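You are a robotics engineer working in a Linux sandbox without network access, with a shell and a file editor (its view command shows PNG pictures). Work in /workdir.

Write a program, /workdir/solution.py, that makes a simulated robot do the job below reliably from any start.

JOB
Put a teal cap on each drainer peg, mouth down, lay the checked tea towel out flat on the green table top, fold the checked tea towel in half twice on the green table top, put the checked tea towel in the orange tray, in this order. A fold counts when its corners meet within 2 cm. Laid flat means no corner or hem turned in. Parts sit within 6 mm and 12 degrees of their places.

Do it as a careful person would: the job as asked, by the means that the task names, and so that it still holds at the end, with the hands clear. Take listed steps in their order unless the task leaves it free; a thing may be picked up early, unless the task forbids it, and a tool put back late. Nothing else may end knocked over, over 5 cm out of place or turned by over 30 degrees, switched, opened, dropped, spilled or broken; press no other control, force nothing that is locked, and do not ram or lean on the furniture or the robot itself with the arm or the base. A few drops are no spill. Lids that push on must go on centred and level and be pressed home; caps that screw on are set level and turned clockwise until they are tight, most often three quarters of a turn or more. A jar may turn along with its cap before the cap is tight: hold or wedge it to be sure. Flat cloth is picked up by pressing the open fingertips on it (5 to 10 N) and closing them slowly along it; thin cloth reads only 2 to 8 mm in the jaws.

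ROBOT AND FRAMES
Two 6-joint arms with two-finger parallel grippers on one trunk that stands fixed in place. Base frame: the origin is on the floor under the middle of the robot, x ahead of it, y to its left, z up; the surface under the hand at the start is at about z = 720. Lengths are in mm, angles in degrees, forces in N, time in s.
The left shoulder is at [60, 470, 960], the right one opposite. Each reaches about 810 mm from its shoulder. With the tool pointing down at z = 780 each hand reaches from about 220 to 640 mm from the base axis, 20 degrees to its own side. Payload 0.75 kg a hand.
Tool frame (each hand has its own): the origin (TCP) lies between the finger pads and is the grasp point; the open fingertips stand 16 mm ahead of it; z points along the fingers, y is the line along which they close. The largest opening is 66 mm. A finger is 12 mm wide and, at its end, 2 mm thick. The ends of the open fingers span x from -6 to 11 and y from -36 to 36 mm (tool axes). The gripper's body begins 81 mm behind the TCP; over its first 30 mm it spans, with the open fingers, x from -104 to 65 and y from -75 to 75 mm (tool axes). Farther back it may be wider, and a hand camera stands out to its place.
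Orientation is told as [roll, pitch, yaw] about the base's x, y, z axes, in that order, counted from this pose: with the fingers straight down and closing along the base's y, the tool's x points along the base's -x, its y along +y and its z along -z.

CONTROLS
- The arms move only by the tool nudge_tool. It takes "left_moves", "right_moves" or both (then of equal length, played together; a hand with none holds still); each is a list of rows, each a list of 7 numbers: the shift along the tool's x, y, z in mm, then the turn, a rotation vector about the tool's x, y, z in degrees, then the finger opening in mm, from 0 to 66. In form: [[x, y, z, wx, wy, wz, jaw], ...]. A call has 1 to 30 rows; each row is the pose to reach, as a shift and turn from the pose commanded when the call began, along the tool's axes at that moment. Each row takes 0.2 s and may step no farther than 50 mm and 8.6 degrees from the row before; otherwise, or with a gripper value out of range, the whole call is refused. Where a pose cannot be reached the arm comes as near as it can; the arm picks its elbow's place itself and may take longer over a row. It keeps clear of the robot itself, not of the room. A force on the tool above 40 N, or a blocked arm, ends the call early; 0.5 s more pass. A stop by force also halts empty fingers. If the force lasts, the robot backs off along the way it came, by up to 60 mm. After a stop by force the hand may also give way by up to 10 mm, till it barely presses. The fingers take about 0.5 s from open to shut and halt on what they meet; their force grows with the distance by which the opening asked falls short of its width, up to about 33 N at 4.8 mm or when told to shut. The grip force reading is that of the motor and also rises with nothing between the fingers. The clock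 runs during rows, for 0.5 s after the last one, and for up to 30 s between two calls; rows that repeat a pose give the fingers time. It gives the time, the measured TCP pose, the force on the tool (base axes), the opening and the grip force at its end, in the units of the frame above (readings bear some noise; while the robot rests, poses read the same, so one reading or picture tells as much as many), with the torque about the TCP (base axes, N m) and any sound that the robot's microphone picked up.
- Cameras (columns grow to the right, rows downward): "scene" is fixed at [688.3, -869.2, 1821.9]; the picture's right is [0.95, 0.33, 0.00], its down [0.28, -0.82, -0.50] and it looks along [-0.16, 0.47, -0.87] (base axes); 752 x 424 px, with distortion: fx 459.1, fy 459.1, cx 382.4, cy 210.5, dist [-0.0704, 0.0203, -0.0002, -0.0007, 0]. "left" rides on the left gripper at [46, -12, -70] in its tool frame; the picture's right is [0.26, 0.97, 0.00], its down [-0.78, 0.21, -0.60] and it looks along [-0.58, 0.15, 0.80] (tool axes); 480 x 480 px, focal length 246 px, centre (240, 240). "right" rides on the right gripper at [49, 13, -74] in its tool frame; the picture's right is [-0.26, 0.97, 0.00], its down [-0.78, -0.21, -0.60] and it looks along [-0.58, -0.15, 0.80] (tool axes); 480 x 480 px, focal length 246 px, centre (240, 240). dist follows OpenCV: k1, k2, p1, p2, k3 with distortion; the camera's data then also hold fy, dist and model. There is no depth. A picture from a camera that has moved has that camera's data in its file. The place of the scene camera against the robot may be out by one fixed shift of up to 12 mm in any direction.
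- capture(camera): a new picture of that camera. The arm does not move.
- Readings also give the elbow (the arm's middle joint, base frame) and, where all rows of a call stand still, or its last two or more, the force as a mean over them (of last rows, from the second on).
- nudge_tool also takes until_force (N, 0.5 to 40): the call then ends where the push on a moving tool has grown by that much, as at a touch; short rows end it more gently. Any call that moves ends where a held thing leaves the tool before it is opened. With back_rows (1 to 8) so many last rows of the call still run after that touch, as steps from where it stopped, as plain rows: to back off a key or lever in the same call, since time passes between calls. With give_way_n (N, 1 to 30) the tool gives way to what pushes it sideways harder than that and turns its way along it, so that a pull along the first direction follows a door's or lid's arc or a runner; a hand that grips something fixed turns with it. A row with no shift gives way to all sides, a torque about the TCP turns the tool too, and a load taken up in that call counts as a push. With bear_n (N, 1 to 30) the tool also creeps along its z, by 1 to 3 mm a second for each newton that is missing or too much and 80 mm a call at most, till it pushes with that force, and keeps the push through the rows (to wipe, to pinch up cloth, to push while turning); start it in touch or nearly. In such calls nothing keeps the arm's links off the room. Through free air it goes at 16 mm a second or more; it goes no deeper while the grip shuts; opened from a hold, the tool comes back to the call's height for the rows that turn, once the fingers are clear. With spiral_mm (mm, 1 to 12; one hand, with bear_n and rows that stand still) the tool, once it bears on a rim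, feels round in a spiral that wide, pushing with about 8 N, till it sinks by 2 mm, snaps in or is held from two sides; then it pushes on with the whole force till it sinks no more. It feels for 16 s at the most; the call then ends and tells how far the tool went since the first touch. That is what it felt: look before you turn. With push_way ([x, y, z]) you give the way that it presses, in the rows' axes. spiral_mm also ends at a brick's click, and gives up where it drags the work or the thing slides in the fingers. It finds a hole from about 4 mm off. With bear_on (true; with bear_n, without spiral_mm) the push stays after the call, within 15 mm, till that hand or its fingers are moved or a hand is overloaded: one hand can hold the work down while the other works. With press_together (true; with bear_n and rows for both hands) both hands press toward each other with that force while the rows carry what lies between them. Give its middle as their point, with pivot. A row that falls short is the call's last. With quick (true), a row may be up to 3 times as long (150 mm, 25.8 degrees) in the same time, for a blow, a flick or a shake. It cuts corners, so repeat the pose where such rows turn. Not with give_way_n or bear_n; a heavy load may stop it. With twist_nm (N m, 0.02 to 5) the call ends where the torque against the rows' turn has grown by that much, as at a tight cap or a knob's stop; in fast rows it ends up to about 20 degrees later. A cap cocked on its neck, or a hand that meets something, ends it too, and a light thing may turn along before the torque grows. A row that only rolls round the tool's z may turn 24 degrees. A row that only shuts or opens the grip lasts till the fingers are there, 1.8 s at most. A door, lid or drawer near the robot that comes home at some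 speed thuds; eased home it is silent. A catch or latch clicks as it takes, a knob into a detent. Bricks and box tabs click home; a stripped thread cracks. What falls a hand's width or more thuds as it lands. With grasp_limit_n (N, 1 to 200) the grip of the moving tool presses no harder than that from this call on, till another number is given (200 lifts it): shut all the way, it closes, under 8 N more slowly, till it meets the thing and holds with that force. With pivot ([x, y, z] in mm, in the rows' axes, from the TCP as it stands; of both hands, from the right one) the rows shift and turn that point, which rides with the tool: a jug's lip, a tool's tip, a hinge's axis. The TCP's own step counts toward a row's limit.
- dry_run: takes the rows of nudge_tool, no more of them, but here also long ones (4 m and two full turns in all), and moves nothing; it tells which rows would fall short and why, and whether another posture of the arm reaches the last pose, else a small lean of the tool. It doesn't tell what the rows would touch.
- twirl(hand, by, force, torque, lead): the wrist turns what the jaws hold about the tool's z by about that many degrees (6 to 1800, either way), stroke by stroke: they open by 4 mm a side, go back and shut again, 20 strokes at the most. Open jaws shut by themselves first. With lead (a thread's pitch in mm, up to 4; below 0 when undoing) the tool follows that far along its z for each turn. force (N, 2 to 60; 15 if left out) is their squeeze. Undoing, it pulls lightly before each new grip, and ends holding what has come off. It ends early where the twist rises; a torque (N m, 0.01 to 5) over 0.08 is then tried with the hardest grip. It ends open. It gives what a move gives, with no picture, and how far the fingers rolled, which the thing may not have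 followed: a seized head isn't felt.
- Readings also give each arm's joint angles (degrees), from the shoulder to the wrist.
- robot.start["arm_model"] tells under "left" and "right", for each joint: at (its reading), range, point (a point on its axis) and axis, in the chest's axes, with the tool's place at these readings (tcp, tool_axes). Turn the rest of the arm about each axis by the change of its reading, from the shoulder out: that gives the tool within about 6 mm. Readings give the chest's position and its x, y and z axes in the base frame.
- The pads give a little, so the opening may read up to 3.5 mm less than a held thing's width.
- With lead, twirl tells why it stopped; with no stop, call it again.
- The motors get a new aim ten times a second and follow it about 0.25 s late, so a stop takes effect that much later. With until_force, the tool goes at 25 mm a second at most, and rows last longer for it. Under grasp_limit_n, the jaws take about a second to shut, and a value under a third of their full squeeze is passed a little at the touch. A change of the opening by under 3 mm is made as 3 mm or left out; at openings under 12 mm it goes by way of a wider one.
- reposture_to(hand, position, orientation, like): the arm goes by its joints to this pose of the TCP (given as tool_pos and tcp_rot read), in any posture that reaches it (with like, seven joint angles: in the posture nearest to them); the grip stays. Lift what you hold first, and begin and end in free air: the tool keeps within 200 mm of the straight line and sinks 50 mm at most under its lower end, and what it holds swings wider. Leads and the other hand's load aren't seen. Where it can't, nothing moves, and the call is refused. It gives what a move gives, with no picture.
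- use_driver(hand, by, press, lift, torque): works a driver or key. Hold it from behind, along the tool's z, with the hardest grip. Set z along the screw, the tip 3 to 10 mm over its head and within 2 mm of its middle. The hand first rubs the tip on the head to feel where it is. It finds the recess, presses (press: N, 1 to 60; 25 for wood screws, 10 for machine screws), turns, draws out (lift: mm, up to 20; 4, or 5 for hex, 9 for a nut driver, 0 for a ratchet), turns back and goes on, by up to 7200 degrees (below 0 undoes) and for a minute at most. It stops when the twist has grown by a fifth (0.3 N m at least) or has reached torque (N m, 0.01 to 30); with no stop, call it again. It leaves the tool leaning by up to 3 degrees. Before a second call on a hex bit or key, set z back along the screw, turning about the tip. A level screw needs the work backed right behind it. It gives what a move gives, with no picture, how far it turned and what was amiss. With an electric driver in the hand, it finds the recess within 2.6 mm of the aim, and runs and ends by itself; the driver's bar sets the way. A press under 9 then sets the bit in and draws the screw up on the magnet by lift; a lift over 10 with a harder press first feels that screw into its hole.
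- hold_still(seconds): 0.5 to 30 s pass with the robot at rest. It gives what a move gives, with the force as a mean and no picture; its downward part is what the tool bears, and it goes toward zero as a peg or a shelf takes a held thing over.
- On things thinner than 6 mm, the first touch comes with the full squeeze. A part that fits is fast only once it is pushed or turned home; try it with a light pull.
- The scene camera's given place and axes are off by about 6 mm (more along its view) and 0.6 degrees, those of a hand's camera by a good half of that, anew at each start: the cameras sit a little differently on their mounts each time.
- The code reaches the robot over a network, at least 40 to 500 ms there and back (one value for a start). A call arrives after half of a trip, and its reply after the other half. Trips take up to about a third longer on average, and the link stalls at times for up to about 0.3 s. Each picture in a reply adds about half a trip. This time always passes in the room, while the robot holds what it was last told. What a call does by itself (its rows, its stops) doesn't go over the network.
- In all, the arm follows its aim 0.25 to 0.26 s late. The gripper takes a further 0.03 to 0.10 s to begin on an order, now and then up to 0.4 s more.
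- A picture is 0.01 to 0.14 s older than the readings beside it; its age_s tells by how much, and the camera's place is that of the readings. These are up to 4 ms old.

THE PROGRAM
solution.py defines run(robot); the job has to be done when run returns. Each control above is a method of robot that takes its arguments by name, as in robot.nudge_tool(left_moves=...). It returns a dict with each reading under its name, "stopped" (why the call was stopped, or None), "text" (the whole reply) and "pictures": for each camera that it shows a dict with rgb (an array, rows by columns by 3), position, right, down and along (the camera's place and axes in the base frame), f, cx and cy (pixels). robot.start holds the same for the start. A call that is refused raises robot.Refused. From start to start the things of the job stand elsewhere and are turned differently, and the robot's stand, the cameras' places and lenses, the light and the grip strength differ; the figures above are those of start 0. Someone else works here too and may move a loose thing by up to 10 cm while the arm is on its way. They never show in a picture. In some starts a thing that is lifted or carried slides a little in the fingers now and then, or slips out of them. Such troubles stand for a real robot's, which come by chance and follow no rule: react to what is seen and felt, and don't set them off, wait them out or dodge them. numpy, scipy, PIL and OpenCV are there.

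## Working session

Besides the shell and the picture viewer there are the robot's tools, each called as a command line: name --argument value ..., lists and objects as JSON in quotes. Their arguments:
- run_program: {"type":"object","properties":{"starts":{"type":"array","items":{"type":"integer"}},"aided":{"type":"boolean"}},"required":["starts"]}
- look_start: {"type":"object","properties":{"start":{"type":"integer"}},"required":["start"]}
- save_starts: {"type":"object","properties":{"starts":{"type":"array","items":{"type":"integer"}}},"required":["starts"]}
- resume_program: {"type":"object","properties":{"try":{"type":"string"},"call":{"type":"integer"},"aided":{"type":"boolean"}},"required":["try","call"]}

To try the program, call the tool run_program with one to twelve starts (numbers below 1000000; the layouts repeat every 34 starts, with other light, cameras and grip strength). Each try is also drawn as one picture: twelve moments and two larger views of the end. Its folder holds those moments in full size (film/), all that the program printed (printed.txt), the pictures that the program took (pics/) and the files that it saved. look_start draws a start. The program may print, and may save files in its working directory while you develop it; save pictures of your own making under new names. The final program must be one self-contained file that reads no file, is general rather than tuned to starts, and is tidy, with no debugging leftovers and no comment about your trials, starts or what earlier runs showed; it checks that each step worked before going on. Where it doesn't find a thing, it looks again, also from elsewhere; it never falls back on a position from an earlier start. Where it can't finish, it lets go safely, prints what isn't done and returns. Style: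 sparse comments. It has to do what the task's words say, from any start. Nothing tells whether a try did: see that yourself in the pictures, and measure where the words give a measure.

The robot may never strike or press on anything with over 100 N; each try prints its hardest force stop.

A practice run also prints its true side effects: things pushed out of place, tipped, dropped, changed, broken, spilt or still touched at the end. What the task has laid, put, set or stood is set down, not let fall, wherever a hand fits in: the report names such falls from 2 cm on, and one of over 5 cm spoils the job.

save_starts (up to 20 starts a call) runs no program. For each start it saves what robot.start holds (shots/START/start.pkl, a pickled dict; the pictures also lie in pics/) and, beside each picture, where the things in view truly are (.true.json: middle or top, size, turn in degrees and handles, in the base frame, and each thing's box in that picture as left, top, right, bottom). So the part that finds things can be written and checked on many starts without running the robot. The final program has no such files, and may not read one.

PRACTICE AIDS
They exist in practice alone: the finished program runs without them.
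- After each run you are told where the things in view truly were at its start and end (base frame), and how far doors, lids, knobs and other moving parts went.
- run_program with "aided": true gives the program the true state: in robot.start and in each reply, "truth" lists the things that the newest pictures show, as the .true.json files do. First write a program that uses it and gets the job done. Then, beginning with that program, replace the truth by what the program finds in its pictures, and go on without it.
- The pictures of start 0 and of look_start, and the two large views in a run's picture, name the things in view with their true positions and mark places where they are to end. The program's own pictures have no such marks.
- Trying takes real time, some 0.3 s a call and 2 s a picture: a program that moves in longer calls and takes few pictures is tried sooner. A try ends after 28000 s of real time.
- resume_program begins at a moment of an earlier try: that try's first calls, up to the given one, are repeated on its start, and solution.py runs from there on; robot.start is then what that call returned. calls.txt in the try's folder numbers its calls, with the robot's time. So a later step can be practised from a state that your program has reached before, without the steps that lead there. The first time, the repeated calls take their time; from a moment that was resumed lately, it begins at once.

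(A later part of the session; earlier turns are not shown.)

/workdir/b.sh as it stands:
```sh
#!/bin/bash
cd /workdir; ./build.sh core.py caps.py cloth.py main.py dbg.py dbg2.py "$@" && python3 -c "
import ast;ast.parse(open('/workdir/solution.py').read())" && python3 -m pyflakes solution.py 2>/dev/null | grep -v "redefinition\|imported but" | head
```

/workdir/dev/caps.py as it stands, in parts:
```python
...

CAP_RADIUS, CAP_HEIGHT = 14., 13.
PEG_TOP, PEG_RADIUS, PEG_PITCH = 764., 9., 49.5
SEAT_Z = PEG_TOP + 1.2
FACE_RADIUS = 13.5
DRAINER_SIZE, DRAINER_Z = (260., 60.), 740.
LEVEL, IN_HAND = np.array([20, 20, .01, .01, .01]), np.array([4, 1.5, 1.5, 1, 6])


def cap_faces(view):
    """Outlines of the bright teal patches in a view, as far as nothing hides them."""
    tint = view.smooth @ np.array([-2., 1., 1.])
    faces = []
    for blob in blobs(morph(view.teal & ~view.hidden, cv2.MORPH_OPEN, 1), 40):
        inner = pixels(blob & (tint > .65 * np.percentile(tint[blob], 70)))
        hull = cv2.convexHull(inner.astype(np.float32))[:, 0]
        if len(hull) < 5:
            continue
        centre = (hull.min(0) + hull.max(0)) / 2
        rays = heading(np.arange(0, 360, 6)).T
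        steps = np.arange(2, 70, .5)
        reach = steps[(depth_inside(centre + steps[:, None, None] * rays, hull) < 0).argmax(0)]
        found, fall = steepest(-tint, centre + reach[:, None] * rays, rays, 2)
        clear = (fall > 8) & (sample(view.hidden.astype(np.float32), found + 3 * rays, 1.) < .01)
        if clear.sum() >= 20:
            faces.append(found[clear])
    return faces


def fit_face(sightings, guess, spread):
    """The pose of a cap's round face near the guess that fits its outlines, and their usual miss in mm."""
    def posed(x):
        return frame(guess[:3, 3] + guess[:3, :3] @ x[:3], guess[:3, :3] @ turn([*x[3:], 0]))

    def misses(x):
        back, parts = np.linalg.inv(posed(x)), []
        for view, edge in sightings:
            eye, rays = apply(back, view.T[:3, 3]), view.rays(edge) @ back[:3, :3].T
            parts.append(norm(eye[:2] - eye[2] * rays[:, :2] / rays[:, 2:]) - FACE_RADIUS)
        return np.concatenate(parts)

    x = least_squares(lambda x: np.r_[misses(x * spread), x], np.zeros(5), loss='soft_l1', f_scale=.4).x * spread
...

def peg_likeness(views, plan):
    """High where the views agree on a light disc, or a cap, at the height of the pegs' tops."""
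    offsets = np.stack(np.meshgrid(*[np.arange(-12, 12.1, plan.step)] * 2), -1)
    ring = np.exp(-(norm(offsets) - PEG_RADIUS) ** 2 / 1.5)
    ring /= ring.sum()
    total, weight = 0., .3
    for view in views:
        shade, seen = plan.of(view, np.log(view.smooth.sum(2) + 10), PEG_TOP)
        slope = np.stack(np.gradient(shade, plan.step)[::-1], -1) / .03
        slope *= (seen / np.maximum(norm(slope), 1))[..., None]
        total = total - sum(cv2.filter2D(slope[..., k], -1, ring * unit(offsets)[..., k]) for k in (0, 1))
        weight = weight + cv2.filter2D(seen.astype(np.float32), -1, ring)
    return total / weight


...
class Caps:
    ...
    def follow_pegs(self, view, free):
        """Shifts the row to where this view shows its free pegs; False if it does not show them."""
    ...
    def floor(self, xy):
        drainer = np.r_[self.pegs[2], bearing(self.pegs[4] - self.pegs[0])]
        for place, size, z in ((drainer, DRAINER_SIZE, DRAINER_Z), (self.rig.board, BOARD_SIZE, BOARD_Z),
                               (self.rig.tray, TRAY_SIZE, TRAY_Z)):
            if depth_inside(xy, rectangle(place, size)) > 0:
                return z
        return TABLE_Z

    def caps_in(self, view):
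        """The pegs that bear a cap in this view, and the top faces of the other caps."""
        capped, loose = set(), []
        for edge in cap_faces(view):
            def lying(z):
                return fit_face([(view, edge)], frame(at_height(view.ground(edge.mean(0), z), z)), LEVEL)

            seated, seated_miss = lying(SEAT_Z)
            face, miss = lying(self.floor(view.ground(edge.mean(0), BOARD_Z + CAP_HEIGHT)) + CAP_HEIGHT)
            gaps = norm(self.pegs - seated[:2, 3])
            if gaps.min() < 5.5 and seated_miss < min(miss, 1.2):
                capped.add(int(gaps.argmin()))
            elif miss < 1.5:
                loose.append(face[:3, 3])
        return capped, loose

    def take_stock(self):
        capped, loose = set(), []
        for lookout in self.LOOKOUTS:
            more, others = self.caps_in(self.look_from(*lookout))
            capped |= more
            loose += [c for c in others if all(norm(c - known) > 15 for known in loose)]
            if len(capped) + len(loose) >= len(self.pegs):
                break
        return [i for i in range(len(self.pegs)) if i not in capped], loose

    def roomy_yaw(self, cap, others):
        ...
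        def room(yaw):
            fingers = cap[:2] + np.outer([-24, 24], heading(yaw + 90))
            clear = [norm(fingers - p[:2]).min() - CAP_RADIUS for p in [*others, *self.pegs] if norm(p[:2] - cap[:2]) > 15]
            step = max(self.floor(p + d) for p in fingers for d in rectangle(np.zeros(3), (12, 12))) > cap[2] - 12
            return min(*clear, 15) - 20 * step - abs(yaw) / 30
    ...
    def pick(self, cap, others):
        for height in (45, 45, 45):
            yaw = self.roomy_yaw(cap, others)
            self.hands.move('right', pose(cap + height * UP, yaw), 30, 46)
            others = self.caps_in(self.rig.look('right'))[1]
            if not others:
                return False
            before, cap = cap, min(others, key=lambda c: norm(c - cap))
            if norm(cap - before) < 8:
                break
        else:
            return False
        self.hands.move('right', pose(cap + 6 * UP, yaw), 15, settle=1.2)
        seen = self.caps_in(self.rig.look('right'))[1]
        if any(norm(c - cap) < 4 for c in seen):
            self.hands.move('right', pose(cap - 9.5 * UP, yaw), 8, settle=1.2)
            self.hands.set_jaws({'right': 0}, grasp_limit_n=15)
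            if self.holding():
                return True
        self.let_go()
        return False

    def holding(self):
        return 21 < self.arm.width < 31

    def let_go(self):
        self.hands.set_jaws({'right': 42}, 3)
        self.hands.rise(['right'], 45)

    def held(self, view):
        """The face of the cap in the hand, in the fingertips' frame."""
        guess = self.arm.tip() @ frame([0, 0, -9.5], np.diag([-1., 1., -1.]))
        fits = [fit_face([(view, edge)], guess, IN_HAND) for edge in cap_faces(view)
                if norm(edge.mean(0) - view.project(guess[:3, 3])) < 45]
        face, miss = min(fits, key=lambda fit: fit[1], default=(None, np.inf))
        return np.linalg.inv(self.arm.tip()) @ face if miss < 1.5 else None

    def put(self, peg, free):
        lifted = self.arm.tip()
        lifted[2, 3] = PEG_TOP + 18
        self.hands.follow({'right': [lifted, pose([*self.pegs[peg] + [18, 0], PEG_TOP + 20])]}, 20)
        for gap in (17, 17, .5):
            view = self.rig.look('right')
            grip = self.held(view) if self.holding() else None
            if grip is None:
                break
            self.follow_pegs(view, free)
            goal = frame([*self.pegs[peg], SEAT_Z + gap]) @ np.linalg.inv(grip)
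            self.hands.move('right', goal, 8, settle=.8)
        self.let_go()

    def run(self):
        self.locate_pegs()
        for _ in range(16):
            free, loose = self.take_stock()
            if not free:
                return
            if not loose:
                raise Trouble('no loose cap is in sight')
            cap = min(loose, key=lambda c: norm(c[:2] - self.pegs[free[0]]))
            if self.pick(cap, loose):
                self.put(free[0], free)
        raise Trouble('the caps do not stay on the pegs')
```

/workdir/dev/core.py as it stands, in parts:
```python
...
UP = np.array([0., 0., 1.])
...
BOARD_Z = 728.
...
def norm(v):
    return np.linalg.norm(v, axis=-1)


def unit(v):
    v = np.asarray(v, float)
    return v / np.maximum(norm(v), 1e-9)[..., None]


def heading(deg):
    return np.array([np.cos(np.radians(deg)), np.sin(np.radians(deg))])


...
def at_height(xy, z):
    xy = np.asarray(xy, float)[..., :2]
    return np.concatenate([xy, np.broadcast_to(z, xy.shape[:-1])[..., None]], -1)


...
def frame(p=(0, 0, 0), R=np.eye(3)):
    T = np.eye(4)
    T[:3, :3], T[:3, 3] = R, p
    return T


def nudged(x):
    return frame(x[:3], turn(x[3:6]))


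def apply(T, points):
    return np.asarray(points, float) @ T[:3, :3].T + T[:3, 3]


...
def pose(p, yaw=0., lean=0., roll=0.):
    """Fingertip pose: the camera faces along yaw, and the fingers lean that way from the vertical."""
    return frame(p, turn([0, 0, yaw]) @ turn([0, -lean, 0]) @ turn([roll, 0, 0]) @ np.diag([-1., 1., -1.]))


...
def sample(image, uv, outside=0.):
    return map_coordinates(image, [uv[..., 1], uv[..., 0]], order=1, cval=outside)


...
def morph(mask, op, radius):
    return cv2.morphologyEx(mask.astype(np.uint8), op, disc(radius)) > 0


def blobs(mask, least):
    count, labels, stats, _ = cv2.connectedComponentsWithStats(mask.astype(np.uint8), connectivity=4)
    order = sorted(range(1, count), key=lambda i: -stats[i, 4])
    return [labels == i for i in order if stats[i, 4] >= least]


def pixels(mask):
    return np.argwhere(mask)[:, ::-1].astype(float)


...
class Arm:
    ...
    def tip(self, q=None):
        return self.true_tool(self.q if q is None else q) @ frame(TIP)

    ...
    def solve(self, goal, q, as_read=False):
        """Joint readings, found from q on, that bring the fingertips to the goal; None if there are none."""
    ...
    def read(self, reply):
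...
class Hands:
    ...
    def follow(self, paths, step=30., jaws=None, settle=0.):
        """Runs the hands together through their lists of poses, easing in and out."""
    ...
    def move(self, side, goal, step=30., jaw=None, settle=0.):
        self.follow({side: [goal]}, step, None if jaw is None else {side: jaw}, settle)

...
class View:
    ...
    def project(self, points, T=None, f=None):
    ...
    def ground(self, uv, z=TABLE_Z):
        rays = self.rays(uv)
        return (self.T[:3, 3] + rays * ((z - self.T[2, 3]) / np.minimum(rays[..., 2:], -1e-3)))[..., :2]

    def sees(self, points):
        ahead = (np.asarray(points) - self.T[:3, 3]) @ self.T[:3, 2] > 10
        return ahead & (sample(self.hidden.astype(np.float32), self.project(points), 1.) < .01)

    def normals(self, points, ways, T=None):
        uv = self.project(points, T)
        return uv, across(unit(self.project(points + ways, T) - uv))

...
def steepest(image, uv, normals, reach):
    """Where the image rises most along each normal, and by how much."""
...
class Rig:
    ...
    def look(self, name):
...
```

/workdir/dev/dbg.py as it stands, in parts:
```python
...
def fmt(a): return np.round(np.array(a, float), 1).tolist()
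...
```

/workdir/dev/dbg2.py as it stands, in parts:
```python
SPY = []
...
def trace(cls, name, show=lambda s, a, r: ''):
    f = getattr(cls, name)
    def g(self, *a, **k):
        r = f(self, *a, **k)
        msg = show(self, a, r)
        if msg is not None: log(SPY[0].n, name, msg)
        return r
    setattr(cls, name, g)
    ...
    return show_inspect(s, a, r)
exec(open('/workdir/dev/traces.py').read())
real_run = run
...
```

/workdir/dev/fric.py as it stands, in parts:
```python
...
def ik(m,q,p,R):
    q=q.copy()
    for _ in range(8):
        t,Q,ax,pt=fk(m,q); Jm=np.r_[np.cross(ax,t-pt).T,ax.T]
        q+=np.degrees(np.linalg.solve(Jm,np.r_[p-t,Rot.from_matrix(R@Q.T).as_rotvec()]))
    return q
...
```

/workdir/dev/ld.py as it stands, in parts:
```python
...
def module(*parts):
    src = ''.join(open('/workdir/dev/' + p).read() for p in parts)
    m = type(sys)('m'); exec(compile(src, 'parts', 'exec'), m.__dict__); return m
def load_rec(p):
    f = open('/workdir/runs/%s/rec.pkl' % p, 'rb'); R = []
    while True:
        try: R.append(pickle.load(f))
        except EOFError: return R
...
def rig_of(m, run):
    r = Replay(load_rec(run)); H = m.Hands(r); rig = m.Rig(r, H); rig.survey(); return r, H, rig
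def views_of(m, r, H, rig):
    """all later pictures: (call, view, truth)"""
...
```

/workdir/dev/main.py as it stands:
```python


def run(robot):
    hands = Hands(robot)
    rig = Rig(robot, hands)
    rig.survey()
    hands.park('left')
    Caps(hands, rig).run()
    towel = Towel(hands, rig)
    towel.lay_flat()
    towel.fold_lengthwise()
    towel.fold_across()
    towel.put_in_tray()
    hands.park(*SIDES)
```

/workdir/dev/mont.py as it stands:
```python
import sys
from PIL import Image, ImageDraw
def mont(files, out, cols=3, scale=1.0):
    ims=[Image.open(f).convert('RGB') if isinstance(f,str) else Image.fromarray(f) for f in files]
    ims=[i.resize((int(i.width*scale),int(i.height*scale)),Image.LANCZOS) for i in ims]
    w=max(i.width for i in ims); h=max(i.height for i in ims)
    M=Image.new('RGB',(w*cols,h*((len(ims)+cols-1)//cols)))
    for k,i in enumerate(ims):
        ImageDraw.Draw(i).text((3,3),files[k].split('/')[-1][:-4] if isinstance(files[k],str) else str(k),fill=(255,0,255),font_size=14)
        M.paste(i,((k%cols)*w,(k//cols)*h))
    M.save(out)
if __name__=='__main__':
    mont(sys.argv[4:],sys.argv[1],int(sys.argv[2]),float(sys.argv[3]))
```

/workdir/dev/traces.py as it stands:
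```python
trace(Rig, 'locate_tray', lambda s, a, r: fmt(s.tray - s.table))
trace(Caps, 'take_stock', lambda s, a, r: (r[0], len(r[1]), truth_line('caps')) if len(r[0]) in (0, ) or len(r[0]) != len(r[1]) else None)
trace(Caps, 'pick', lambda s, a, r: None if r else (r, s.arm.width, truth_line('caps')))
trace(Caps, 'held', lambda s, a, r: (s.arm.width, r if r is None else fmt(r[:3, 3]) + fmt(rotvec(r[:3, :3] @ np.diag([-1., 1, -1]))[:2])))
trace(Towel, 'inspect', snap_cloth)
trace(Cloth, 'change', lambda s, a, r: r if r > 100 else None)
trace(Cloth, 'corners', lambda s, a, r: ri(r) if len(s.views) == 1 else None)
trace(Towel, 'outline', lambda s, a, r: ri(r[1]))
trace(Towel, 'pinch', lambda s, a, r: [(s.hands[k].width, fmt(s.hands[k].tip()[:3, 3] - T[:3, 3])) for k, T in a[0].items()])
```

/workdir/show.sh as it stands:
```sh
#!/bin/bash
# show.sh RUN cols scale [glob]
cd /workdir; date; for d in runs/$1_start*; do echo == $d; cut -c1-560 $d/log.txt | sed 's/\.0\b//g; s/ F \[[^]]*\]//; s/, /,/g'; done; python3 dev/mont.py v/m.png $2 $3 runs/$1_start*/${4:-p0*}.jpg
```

```bash
cd /workdir && ./show.sh 019 4 0.6 'c*'
```

```text
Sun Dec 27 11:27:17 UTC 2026
== runs/019_start1
19 locate_tray [62.2,-202.4,-89.9]
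35 held (27.3,None)
52 held (26.7,[1.6,-0,-10,0,-6.6])
59 held (26.7,[1.1,-0.2,-9.8,0,-6.1])
66 held (26.7,[1.8,-0.5,-9.9,0,-5.4])
86 take_stock ([0,1,2,3,4],4,[[367,-451,770,180],[275,-409,734],[285,-350,734],[275,-291,734],[285,-232,734]])
99 held (27,None)
113 take_stock ([0,1,2,3,4],4,[[367,-451,770,180],[428,-453,726,180],[285,-350,734],[275,-291,734],[285,-232,734]])
126 held (27.3,None)
140 take_stock ([0,1,2,3,4],4,[[367,-451,770,180],[432,-454,726],[285,-350,734],[275,-291,734],[285,-232,734]])
154 held (27.3,None)
168 take_stock ([0,1,2,3,4],4,[[367,-451,770,180],[433,-458,726,180],[285,-350,734],[275,-291,734],[285,-232,734]])
182 held (26.4,None)
198 held (26.7,None)
212 take_stock ([0,1,2,3,4],4,[[296,-457,734],[429,-440,734,90],[285,-350,734],[275,-291,734],[285,-232,734]])
223 held (27,[-1.1,0.1,-9.7,-0,-1.5])
230 held (27,None)
244 take_stock ([1,2,3,4],5,[[368,-450,759],[429,-440,734,90],[285,-350,734],[275,-291,734],[285,-232,734]])
246 pick (False,47.7,[[368,-450,759],[429,-440,734,90],[285,-350,734],[275,-291,734],[285,-232,734]])
250 pick (False,47.7,[[368,-450,759],[429,-440,734,90],[285,-350,734],[275,-291,734],[285,-232,734]])
262 take_stock ([1,2,3,4],3,[[368,-450,759],[429,-440,734,90],[285,-350,734],[275,-291,734],[285,-232,734]])
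275 held (27,None)
   !! 293 nudge_tool ['stops so far: 1,the hardest at 40 N','stopped in row 2 (right hand): the force on the tool passed its limit at 40 N (the readings are from after the stop); the commanded pose is now the me']
297 held (26.7,None)
322 held (27.3,None)
349 held (27.3,None)
377 held (27.3,[-1.3,-0.7,-9.7,0,-0.5])
382 held (27.3,[0.2,-0.3,-11.1,-0,-6.4])
389 held (27.3,[0.2,-0,-10.3,-0,-8.1])
415 held (27,[-2.8,-0.5,-9.7,0,-1.6])
422 held (27,[18.6,3,-38.4,-0.1,-18.8])
   !! 424 nudge_tool ['stops so far: 2,the hardest at 44 N','stopped in row 2 (right hand): the force on the tool passed its limit at 44 N (the readings are from after the stop); the commanded pose is now the me']
   !! 427 nudge_tool ['stops so far: 3,the hardest at 47 N','stopped in row 2 (right hand): the force on the tool passed its limit at 47 N (the readings are from after the stop); the commanded pose is now the me']
429 held (22.6,[0.6,-0.6,-32.1,-0,-22.1])
   !! 431 nudge_tool ['stops so far: 4,the hardest at 47 N','stopped in row 2 (right hand): the force on the tool passed its limit at 40 N (the readings are from after the stop); the commanded pose is now the me']
   !! 434 nudge_tool ['stops so far: 5,the hardest at 47 N','stopped in row 2 (right hand): the force on the tool passed its limit at 43 N (the readings are from after the stop); the commanded pose is now the me']
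Traceback (most recent call last): | File "solution.py",line 1267,in run | try: f(robot) | File "solution.py",line 1305,in run | SPY.append(Spy(robot)); real_run(SPY[0]); log('END',SPY[0].t,truth_line('towel')) | File "solution.py",line 1183,in run | Caps(hands,rig).run() | File "solution.py",line 929,in run | raise Trouble('the caps do not stay on the pegs') | <run_path>.Trouble: the caps do not stay on the pegs
== runs/019_start12
19 locate_tray [60.2,-202.9,-91.3]
32 held (27.4,None)
53 held (27,None)
69 held (27,None)
86 held (27,[-0,-0.2,-10.1,-0,-5])
93 held (27,[-0.3,-0.5,-10.4,0,-3.9])
96 held (27,[-0.4,-0.6,-10.2,0,-4.6])
122 held (26.7,[2.5,-0.3,-10.1,-0,-4.3])
129 held (26.7,[1.7,-0.4,-10,-0,-3.9])
136 held (26.7,[1.7,-0.3,-9.9,-0.1,-5.3])
   !! 139 nudge_tool ['stops so far: 1,the hardest at 42 N','stopped in row 2 (right hand): the force on the tool passed its limit at 42 N (the readings are from after the stop); the commanded pose is now the me']
   !! 142 nudge_tool ['stops so far: 2,the hardest at 42 N','stopped in row 2 (right hand): the force on the tool passed its limit at 40 N (the readings are from after the stop); the commanded pose is now the me']
156 take_stock ([0,1,2,3,4],4,[[426,-501,770,180],[325,-459,734],[335,-400,734],[325,-341,734],[335,-282,734]])
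170 held (27,None)
184 take_stock ([0,1,2,3,4],4,[[487,-514,734,90],[482,-555,726,180],[335,-400,734],[325,-341,734],[335,-282,734]])
195 pick (False,43.2,[[487,-513,734,90],[482,-555,726,180],[335,-400,734],[325,-341,734],[335,-282,734]])
207 take_stock ([0,1,2,3,4],3,[[487,-513,734,90],[482,-555,726,180],[335,-400,734],[325,-341,734],[335,-282,734]])
218 held (27.2,None)
232 take_stock ([0,1,2,3,4],3,[[492,-529,734,90],[482,-556,726,180],[481,-487,734,90],[325,-341,734],[335,-282,734]])
234 pick (False,46.1,[[492,-529,734,90],[482,-556,726,180],[481,-487,734,90],[325,-341,734],[335,-282,734]])
246 take_stock ([0,1,2,3,4],3,[[492,-529,734,90],[482,-556,726,180],[481,-487,734,90],[325,-341,734],[335,-282,734]])
250 pick (False,46.1,[[492,-529,734,90],[482,-556,726,180],[481,-487,734,90],[325,-341,734],[335,-282,734]])
260 pick (False,46.1,[[492,-529,734,90],[482,-556,726,180],[481,-487,734,90],[325,-341,734],[335,-282,734]])
270 pick (False,46.1,[[492,-529,734,90],[482,-556,726,180],[481,-487,734,90],[325,-341,734],[335,-282,734]])
282 take_stock ([0,1,2,3,4],3,[[492,-529,734,90],[482,-556,726,180],[481,-487,734,90],[325,-341,734],[335,-282,734]])
284 pick (False,46.1,[[492,-529,734,90],[482,-556,726,180],[481,-487,734,90],[325,-341,734],[335,-282,734]])
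296 take_stock ([0,1,2,3,4],3,[[492,-529,734,90],[482,-556,726,180],[481,-487,734,90],[325,-341,734],[335,-282,734]])
298 pick (False,46.2,[[492,-529,734,90],[482,-556,726,180],[481,-487,734,90],[325,-341,734],[335,-282,734]])
310 take_stock ([0,1,2,3,4],3,[[492,-529,734,90],[482,-556,726,180],[481,-487,734,90],[325,-341,734],[335,-282,734]])
312 pick (False,46.1,[[492,-529,734,90],[482,-556,726,180],[481,-487,734,90],[325,-341,734],[335,-282,734]])
322 pick (False,46.1,[[492,-529,734,90],[482,-556,726,180],[481,-487,734,90],[325,-341,734],[335,-282,734]])
Traceback (most recent call last): | File "solution.py",line 1267,in run | try: f(robot) | File "solution.py",line 1305,in run | SPY.append(Spy(robot)); real_run(SPY[0]); log('END',SPY[0].t,truth_line('towel')) | File "solution.py",line 1183,in run | Caps(hands,rig).run() | File "solution.py",line 929,in run | raise Trouble('the caps do not stay on the pegs') | <run_path>.Trouble: the caps do not stay on the pegsTraceback (most recent call last):
  File "/workdir/dev/mont.py", line 13, in <module>
    mont(sys.argv[4:],sys.argv[1],int(sys.argv[2]),float(sys.argv[3]))
    ~~~~^^^^^^^^^^^^^^^^^^^^^^^^^^^^^^^^^^^^^^^^^^^^^^^^^^^^^^^^^^^^^^
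  File "/workdir/dev/mont.py", line 4, in mont
    ims=[Image.open(f).convert('RGB') if isinstance(f,str) else Image.fromarray(f) for f in files]
         ~~~~~~~~~~^^^
FileNotFoundError: [Errno 2] No such file or directory: 'runs/019_start*/c*.jpg'
```

```bash
cd /workdir && cat > /tmp/a.py <<'E'
import sys,glob,time; sys.path.insert(0,'/workdir/dev')
from ld import *
m=module('core.py','caps.py','cloth.py','dbg.py')
ims=[]
for run,calls in [('019_start1',[35,52,99,223,230,126]),('019_start12',[32,53,69,86,122,218])]:
    r,H,rig=rig_of(m,run)
    r.R=r.R[:max(calls)+1]
    for n,v,tr in views_of(m,r,H,rig):
        if n not in calls: continue
        S=3; im=cv2.resize(np.clip(v.rgb*(100/v.felt_bright),0,255).astype(np.uint8),None,fx=S,fy=S,interpolation=cv2.INTER_CUBIC)
        for e in m.cap_faces(v):
            for p in e: cv2.circle(im,tuple(((p+.5)*S).astype(int)),1,(255,0,0),-1)
        cs,_=cv2.findContours(v.hidden.astype(np.uint8),cv2.RETR_LIST,cv2.CHAIN_APPROX_NONE); cv2.polylines(im,[c*S for c in cs],True,(255,255,0),1)
        g=H['right'].tip(v.q)@m.frame([0,0,-9.5]); c=(v.project(g[:3,3])*S).astype(int)
        ims.append(im[c[1]-200:c[1]+180,c[0]-190:c[0]+190])
mont(ims,'/workdir/v/m.png',4,.85)
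E
python3 /tmp/a.py
```

```text
(no output)
```

View /workdir/v/m.png

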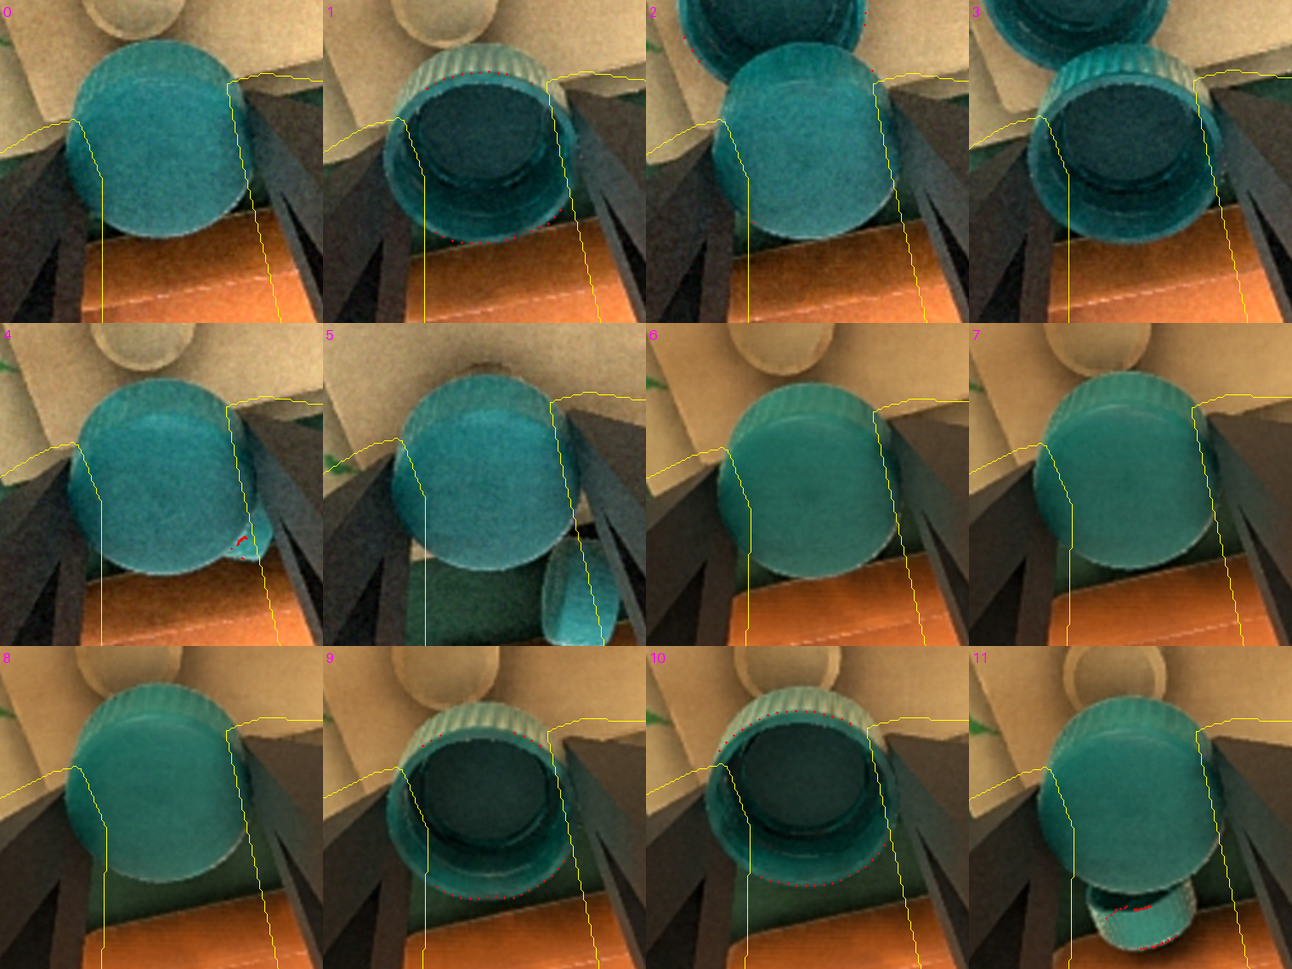

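```bash
cd /workdir
python3 - <<'E'
s=open('/workdir/dev/caps.py').read()
a=s.index("CAP_RADIUS, CAP_HEIGHT"); b=s.index("def peg_likeness")
s=s[:a]+'''CAP_RADIUS, CAP_HEIGHT = 14., 13.
PEG_TOP, PEG_RADIUS, PEG_PITCH = 764., 9., 49.5
SEAT_Z = PEG_TOP + 1.2 - CAP_HEIGHT / 2
DRAINER_SIZE, DRAINER_Z = (260., 60.), 740.
RIMS = np.array([[*13.5 * heading(a), z] for a in range(0, 360, 10) for z in (-6., 6.2)])
LEVEL, IN_HAND, ANYHOW = [20, 20, .01, .01, .01], [5, 1, .7, .01, .01], [20, 20, 20, 60, 60]


def cap_edges(view, T, reach):
    """Points on the outline of a cap at T that the view can see, and the teal edges near them."""
    ends = RIMS[cv2.convexHull(view.project(apply(T, RIMS)).astype(np.float32), returnPoints=False)[:, 0]]
    sides = np.roll(ends, -1, 0) - ends
    counts = np.maximum(norm(sides) // 2.3, 1).astype(int)
    points = np.concatenate([a + np.outer(np.arange(.5, n) / n, side) for a, side, n in zip(ends, sides, counts)])
    uv, inward = view.normals(apply(T, points), unit(np.repeat(sides, counts, 0)) @ T[:3, :3].T)
    scale = view.f[0] / norm(T[:3, 3] - view.T[:3, 3])
    found, rise = steepest(view.cool, uv, inward, np.ceil(reach * scale))
    seen = view.sees(apply(T, points))
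    return points[seen], found[seen], inward[seen] / scale, rise[seen] > .15


def fit_cap(views, T, spread):
    """The pose near T that fits a cap's outline in the views, and the share of the outline that they confirm."""
    guess, x = T, np.zeros(5)

    def posed(x):
        return guess @ nudged([*x * spread, 0])

    def misses(x):
        return np.concatenate([((view.project(apply(posed(x), points)) - found) * inward).sum(1)
                               for view, (points, found, inward, _) in zip(views, edges)])

    for reach in (6, 4, 2.5, 2):
        edges = [cap_edges(view, posed(x), reach) for view in views]
        clear = np.concatenate([e[3] for e in edges])
        if clear.sum() < 10:
            return guess, 0.
        for _ in range(3):
            r = misses(x)
            J = np.transpose([(misses(x + 1e-3 * d) - r) / 1e-3 for d in np.eye(5)])
            w = clear / (1 + (3 * r / reach) ** 2)
            x = x - np.linalg.solve(J.T @ (w[:, None] * J) + np.eye(5), J.T @ (w * r) + x)
    return posed(x), np.mean(clear / (1 + misses(x) ** 4))


def hollowness(view, T):
    """How much darker than its border the middle of the cap's upper face looks."""
    def shade(radius):
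        ring = apply(T, at_height(radius * heading(np.arange(0, 360, 15)).T, CAP_HEIGHT / 2))
        return sample(view.smooth[..., 1], view.project(ring))
    return 1 - np.percentile(shade(6), 30) / max(np.percentile(shade(12.5), 60), 1)


def teal_spots(view):
    return [pixels(blob).mean(0) for blob in blobs(morph(morph(view.teal, cv2.MORPH_CLOSE, 3), cv2.MORPH_OPEN, 1), 25)]


'''+s[b:]
open('/workdir/dev/caps.py','w').write(s)
E
cat > /tmp/a.py <<'E'
import sys,glob,time; sys.path.insert(0,'/workdir/dev')
from ld import *
m=module('core.py','caps.py','cloth.py','dbg.py')
from collections import defaultdict
S=defaultdict(list)
for run in ['019_start1','019_start12']:
    r,H,rig=rig_of(m,run)
    off=np.r_[rig.board[:2]-[t for t in r.start['truth'] if t['name']=='draining board'][0]['centre'][:2],0]
    V=views_of(m,r,H,rig)
    for n,v,tr in V[::2]:
        for t in tr:
            if 'bottle' not in t['name']: continue
            c=np.array(t['centre'])+off
            if not v.sees(c+[0,0,6]) : continue
            d=m.norm(c-v.T[:3,3]); tip=H['right'].tip(v.q)
            if v.width<30 and m.norm(tip[:3,3]-c)<15:
                g=tip@m.frame([0,0,-3],np.diag([-1.,1,-1])); T,q=m.fit_cap([v],g,m.IN_HAND); kind='hand'
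                S[kind,t['tilt']//45*45 if t['tilt']<170 else 180].append([*(T[:3,3]-c),q*100,m.hollowness(v,T)*100,0]); continue
            sp=m.teal_spots(v)
            if not sp: continue
            u=min(sp,key=lambda u:m.norm(u-v.project(c)))
            key=('near' if d<180 else 'mid' if d<290 else 'far', 'peg' if c[2]>750 else 'board' if 732<c[2]<737 and t['tilt']!=90 else 'other',int(round(t['tilt']/90)*90))
            if m.norm(u-v.project(c))>14*246/d+3: S[key+('missed',)].append([0]*6); continue
            z=c[2]+.5 if t['tilt'] in (0,180) else 726.5
            T,q=m.fit_cap([v],m.frame(m.at_height(v.ground(u,z+5),z)),m.LEVEL)
            z2=m.SEAT_Z if c[2]<750 else 734.5
            T2,q2=m.fit_cap([v],m.frame(m.at_height(v.ground(u,z2+5),z2)),m.LEVEL)
            S[key].append([*(T[:3,3]-c),q*100,m.hollowness(v,T)*100,q2*100])
for k in sorted(S,key=str):
    a=np.array(S[k]); print(k,len(a),'xy',np.percentile(a[:,0],[5,50,95]).round(1),np.percentile(a[:,1],[5,50,95]).round(1),'q',np.percentile(a[:,3],[5,50,95]).round(),'hollow',np.percentile(a[:,4],[0,50,100]).round(),'wrong z',np.percentile(a[:,5],[50,95]).round())
E
python3 /tmp/a.py
```

```text
Traceback (most recent call last):
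  File "/tmp/a.py", line 14, in <module>
    if not v.sees(c+[0,0,6]) : continue
           ~~~~~~^^^^^^^^^^^
  File "parts", line 426, in sees
  File "parts", line 108, in sample
RuntimeError: input and output rank must be > 0
```

```bash
cd /workdir && sed -i 's/v.sees(c+\[0,0,6\])/v.sees([c+[0,0,6]])[0]/' /tmp/a.py && python3 /tmp/a.py
```

```text
('far', 'board', 0) 46 xy [-0.8  0.3  0.8] [-0.5  0.7  2.8] q [46. 66. 93.] hollow [-12.  -7.   2.] wrong z [35. 50.]
('far', 'other', 0) 4 xy [-3.8 -1.   0.8] [-3.3 -0.8  0.9] q [35. 49. 56.] hollow [-17. -15. -12.] wrong z [51. 63.]
('far', 'other', 180) 19 xy [-1.8 -1.   3.8] [-1.3  1.4 14.6] q [17. 38. 47.] hollow [-5. 16. 46.] wrong z [35. 48.]
('far', 'other', 180, 'missed') 4 xy [0. 0. 0.] [0. 0. 0.] q [0. 0. 0.] hollow [0. 0. 0.] wrong z [0. 0.]
('far', 'other', 90) 18 xy [-10.8  -3.6   2.2] [-26.9  -3.1   5.5] q [ 0. 35. 55.] hollow [-114.   -6.   46.] wrong z [28. 50.]
('far', 'other', 90, 'missed') 8 xy [0. 0. 0.] [0. 0. 0.] q [0. 0. 0.] hollow [0. 0. 0.] wrong z [0. 0.]
('far', 'peg', 0) 10 xy [-1.4 -0.3  4. ] [-0.3  0.8 13.9] q [35. 71. 91.] hollow [-11.  -6.  41.] wrong z [54. 87.]
('far', 'peg', 180) 9 xy [-2.7 -0.2  1.2] [-2.7 -0.8  0.6] q [33. 48. 61.] hollow [29. 47. 52.] wrong z [52. 83.]
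('hand', 0) 5 xy [-2.4 -0.1  0.8] [-0.6  0.4  0.5] q [51. 72. 73.] hollow [-5.  4. 10.] wrong z [0. 0.]
('hand', 180) 7 xy [ 0.1  4.6 13. ] [-1.7 -0.3  1.1] q [49. 53. 83.] hollow [ 9. 43. 49.] wrong z [0. 0.]
('mid', 'board', 0) 94 xy [-0.4  0.1  0.9] [-0.4  0.6  1.1] q [75. 89. 99.] hollow [-18.  -8. 100.] wrong z [35. 48.]
('mid', 'other', 0) 7 xy [-1.2  0.3  2.3] [-2.8 -1.9  0.9] q [39. 42. 53.] hollow [-59. -18.  -8.] wrong z [53. 65.]
('mid', 'other', 180) 9 xy [-0.4  1.8  5.3] [-2.3 -1.   2.5] q [31. 44. 51.] hollow [15. 28. 35.] wrong z [37. 50.]
('mid', 'other', 90) 14 xy [1.2 4.1 8.5] [-8.  -3.4  1.2] q [25. 37. 47.] hollow [-94. -51. -15.] wrong z [49. 57.]
('mid', 'peg', 0) 3 xy [-0.6 -0.4 -0.4] [-0.5 -0.4 -0.2] q [97. 98. 99.] hollow [-1. -1. -1.] wrong z [44. 47.]
('mid', 'peg', 180) 6 xy [-0.8  0.6  3.3] [-10.9  -0.6   0.1] q [44. 67. 78.] hollow [40. 51. 55.] wrong z [47. 51.]
('near', 'board', 0) 14 xy [-0.8  0.6  1. ] [-0.6  0.2  1.1] q [86. 90. 95.] hollow [-2.  2. 11.] wrong z [28. 51.]
('near', 'board', 90) 1 xy [0.5 0.5 0.5] [-6.8 -6.8 -6.8] q [29. 29. 29.] hollow [-5. -5. -5.] wrong z [23. 23.]
('near', 'other', 0) 7 xy [-1.9 -0.8  0.6] [-0.7 -0.3  0.3] q [38. 53. 73.] hollow [-10.  -2.   6.] wrong z [24. 39.]
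('near', 'other', 180) 17 xy [-1.8  1.2  4.6] [-1.   0.2  6.3] q [11. 43. 61.] hollow [-11.  32.  66.] wrong z [30. 37.]
('near', 'other', 90) 7 xy [-1.   0.5  2.9] [-1.7  0.5  2. ] q [23. 27. 39.] hollow [-57. -37. -10.] wrong z [35. 40.]
('near', 'other', 90, 'missed') 3 xy [0. 0. 0.] [0. 0. 0.] q [0. 0. 0.] hollow [0. 0. 0.] wrong z [0. 0.]
('near', 'peg', 0) 8 xy [-0.2  0.1  0.8] [-0.4  0.8  1. ] q [ 90.  98. 100.] hollow [-12.  -0.   4.] wrong z [39. 49.]
('near', 'peg', 180) 4 xy [1.4 2.8 6.7] [-1.3  0.3  3.2] q [24. 53. 57.] hollow [-7. 41. 56.] wrong z [11. 43.]
```

```bash
cd /workdir && python3 - <<'E'
s=open('/workdir/dev/caps.py').read()
a=s.index("    def caps_in(self, view):"); b=s.index("    def take_stock")
s=s[:a]+'''    def caps_in(self, view):
        """The pegs that bear a cap in this view, and the middles of the caps that lie mouth down elsewhere."""
        capped, loose = set(), []
        for spot in teal_spots(view):
            def lying(z):
                T, share = fit_cap([view], frame(at_height(view.ground(spot, z + 5), z)), LEVEL)
                return T[:3, 3], share * (hollowness(view, T) < .2)

            seated, seated_share = lying(SEAT_Z)
            cap, share = lying(self.floor(view.ground(spot, BOARD_Z + CAP_HEIGHT)) + CAP_HEIGHT / 2)
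            gaps = norm(self.pegs - seated[:2])
            if gaps.min() < 5.5 and seated_share > max(share, .65):
                capped.add(int(gaps.argmin()))
            elif share > .6:
                loose.append(cap)
        return capped, loose

'''+s[b:]
s=s.replace("> cap[2] - 12","> cap[2] - 5.5").replace("cap + height * UP","cap + 52 * UP").replace("for height in (45, 45, 45):","for _ in range(3):")
s=s.replace("cap + 6 * UP","cap + 13 * UP").replace("cap - 9.5 * UP","cap - 3 * UP")
a=s.index("    def held(self, view):"); b=s.index("    def run(self):")
s=s[:a]+'''    def held(self, view):
        """The pose of the cap in the hand, in the fingertips' frame."""
        usual = frame([0, 0, -3], np.diag([-1., 1., -1.]))
        T, share = fit_cap([view], self.arm.tip() @ usual, IN_HAND)
        return np.linalg.inv(self.arm.tip()) @ T if share > .45 else usual

    def put(self, peg, free):
        lifted = self.arm.tip()
        lifted[2, 3] = PEG_TOP + 14
        self.hands.follow({'right': [lifted, pose([*self.pegs[peg] + [18, 0], PEG_TOP + 16])]}, 20)
        for gap in (16, .5):
            view = self.rig.look('right')
            if not self.holding():
                break
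            self.follow_pegs(view, free)
            goal = frame([*self.pegs[peg], SEAT_Z + gap]) @ np.linalg.inv(self.held(view))
            self.hands.move('right', goal, 8, settle=1. if gap > 1 else 0)
        self.let_go()

'''+s[b:]
s=s.replace("for _ in range(16):","for _ in range(8):")
open('/workdir/dev/caps.py','w').write(s)
s=open('/workdir/dev/traces.py').read()
a=s.index("trace(Caps, 'held'"); b=s.index("trace(Towel, 'inspect'")
s=s[:a]+'''def show_held(s, a, r):
    c = min((t for t in SPY[0].truth or [] if 'bottle' in t['name']), key=lambda t: norm(t['centre'] - s.arm.tip()[:3, 3]), default=None)
    s.heldlog = getattr(s, 'heldlog', []) + [(round(r[0, 3], 1), c and c['tilt'])]
    return None
trace(Caps, 'held', show_held)
def show_put(s, a, r):
    h, s.heldlog = getattr(s, 'heldlog', []), []
    return str(h).replace('np.float64', ''), fmt(s.pegs[a[0]] - s.rig.board[:2])
trace(Caps, 'put', show_put)
'''+s[b:]
open('/workdir/dev/traces.py','w').write(s)
E
./b.sh; cat > /tmp/a.py <<'E'
import sys; sys.path.insert(0,'/workdir/dev')
from ld import *
R=load_rec('019_start1')
for i in range(19,70):
    n,kw,q=R[i]
    print(i,n[:3],len(kw.get('right_moves',[])),q.get('time_s',''),q.get('right_tool_pos',''),end=' | ')
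E
python3 /tmp/a.py
```

```text
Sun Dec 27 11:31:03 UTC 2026
19 cap 0   | 20 nud 0 36.6 [456.1, -233.4, 914.2] | 21 nud 26 43.0 [368.0, -348.5, 872.8] | 22 cap 0   | 23 nud 7 46.0 [291.3, -466.3, 801.4] | 24 cap 0   | 25 nud 4 48.3 [290.0, -469.9, 763.8] | 26 nud 2 49.5 [289.6, -470.1, 761.2] | 27 nud 2 50.8 [287.7, -470.4, 761.7] | 28 cap 0   | 29 nud 3 52.8 [289.7, -470.5, 747.2] | 30 nud 2 54.0 [289.3, -472.0, 746.0] | 31 nud 2 55.2 [286.9, -470.8, 745.9] | 32 nud 2 56.5 [289.2, -470.7, 747.1] | 33 nud 2 58.4 [290.2, -471.0, 747.5] | 34 nud 9 61.0 [391.7, -450.6, 799.7] | 35 cap 0   | 36 nud 4 63.1 [392.5, -449.6, 799.3] | 37 nud 4 64.7 [392.7, -448.6, 842.4] | 38 nud 5 66.5 [367.8, -349.3, 876.8] | 39 cap 0   | 40 nud 6 69.3 [435.5, -441.3, 792.7] | 41 cap 0   | 42 nud 4 71.5 [437.9, -440.0, 754.2] | 43 nud 2 72.8 [438.2, -440.5, 754.1] | 44 nud 2 74.0 [436.7, -441.5, 753.8] | 45 cap 0   | 46 nud 3 75.9 [437.8, -440.9, 739.8] | 47 nud 2 77.1 [438.3, -440.6, 738.0] | 48 nud 2 78.3 [435.5, -441.9, 737.1] | 49 nud 2 79.5 [437.0, -440.8, 738.2] | 50 nud 2 81.6 [438.1, -440.8, 738.8] | 51 nud 7 83.8 [391.6, -448.8, 797.6] | 52 cap 0   | 53 nud 4 86.1 [378.8, -447.7, 787.7] | 54 nud 2 87.3 [376.3, -449.1, 786.7] | 55 nud 2 88.5 [374.6, -451.0, 786.8] | 56 nud 2 89.8 [375.0, -448.6, 786.1] | 57 nud 2 91.0 [374.5, -448.6, 786.5] | 58 nud 2 92.2 [375.6, -449.1, 787.5] | 59 cap 0   | 60 nud 2 94.0 [374.5, -450.6, 786.1] | 61 nud 2 95.2 [373.9, -448.9, 786.7] | 62 nud 2 96.4 [374.7, -448.7, 787.8] | 63 nud 2 97.6 [375.9, -449.0, 787.9] | 64 nud 2 98.8 [376.5, -450.1, 787.6] | 65 nud 2 100.1 [373.8, -449.9, 787.0] | 66 cap 0   | 67 nud 4 102.3 [375.9, -449.7, 776.8] | 68 nud 2 103.5 [377.6, -449.8, 769.9] | 69 nud 2 104.9 [378.0, -449.6, 769.9] | 
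```

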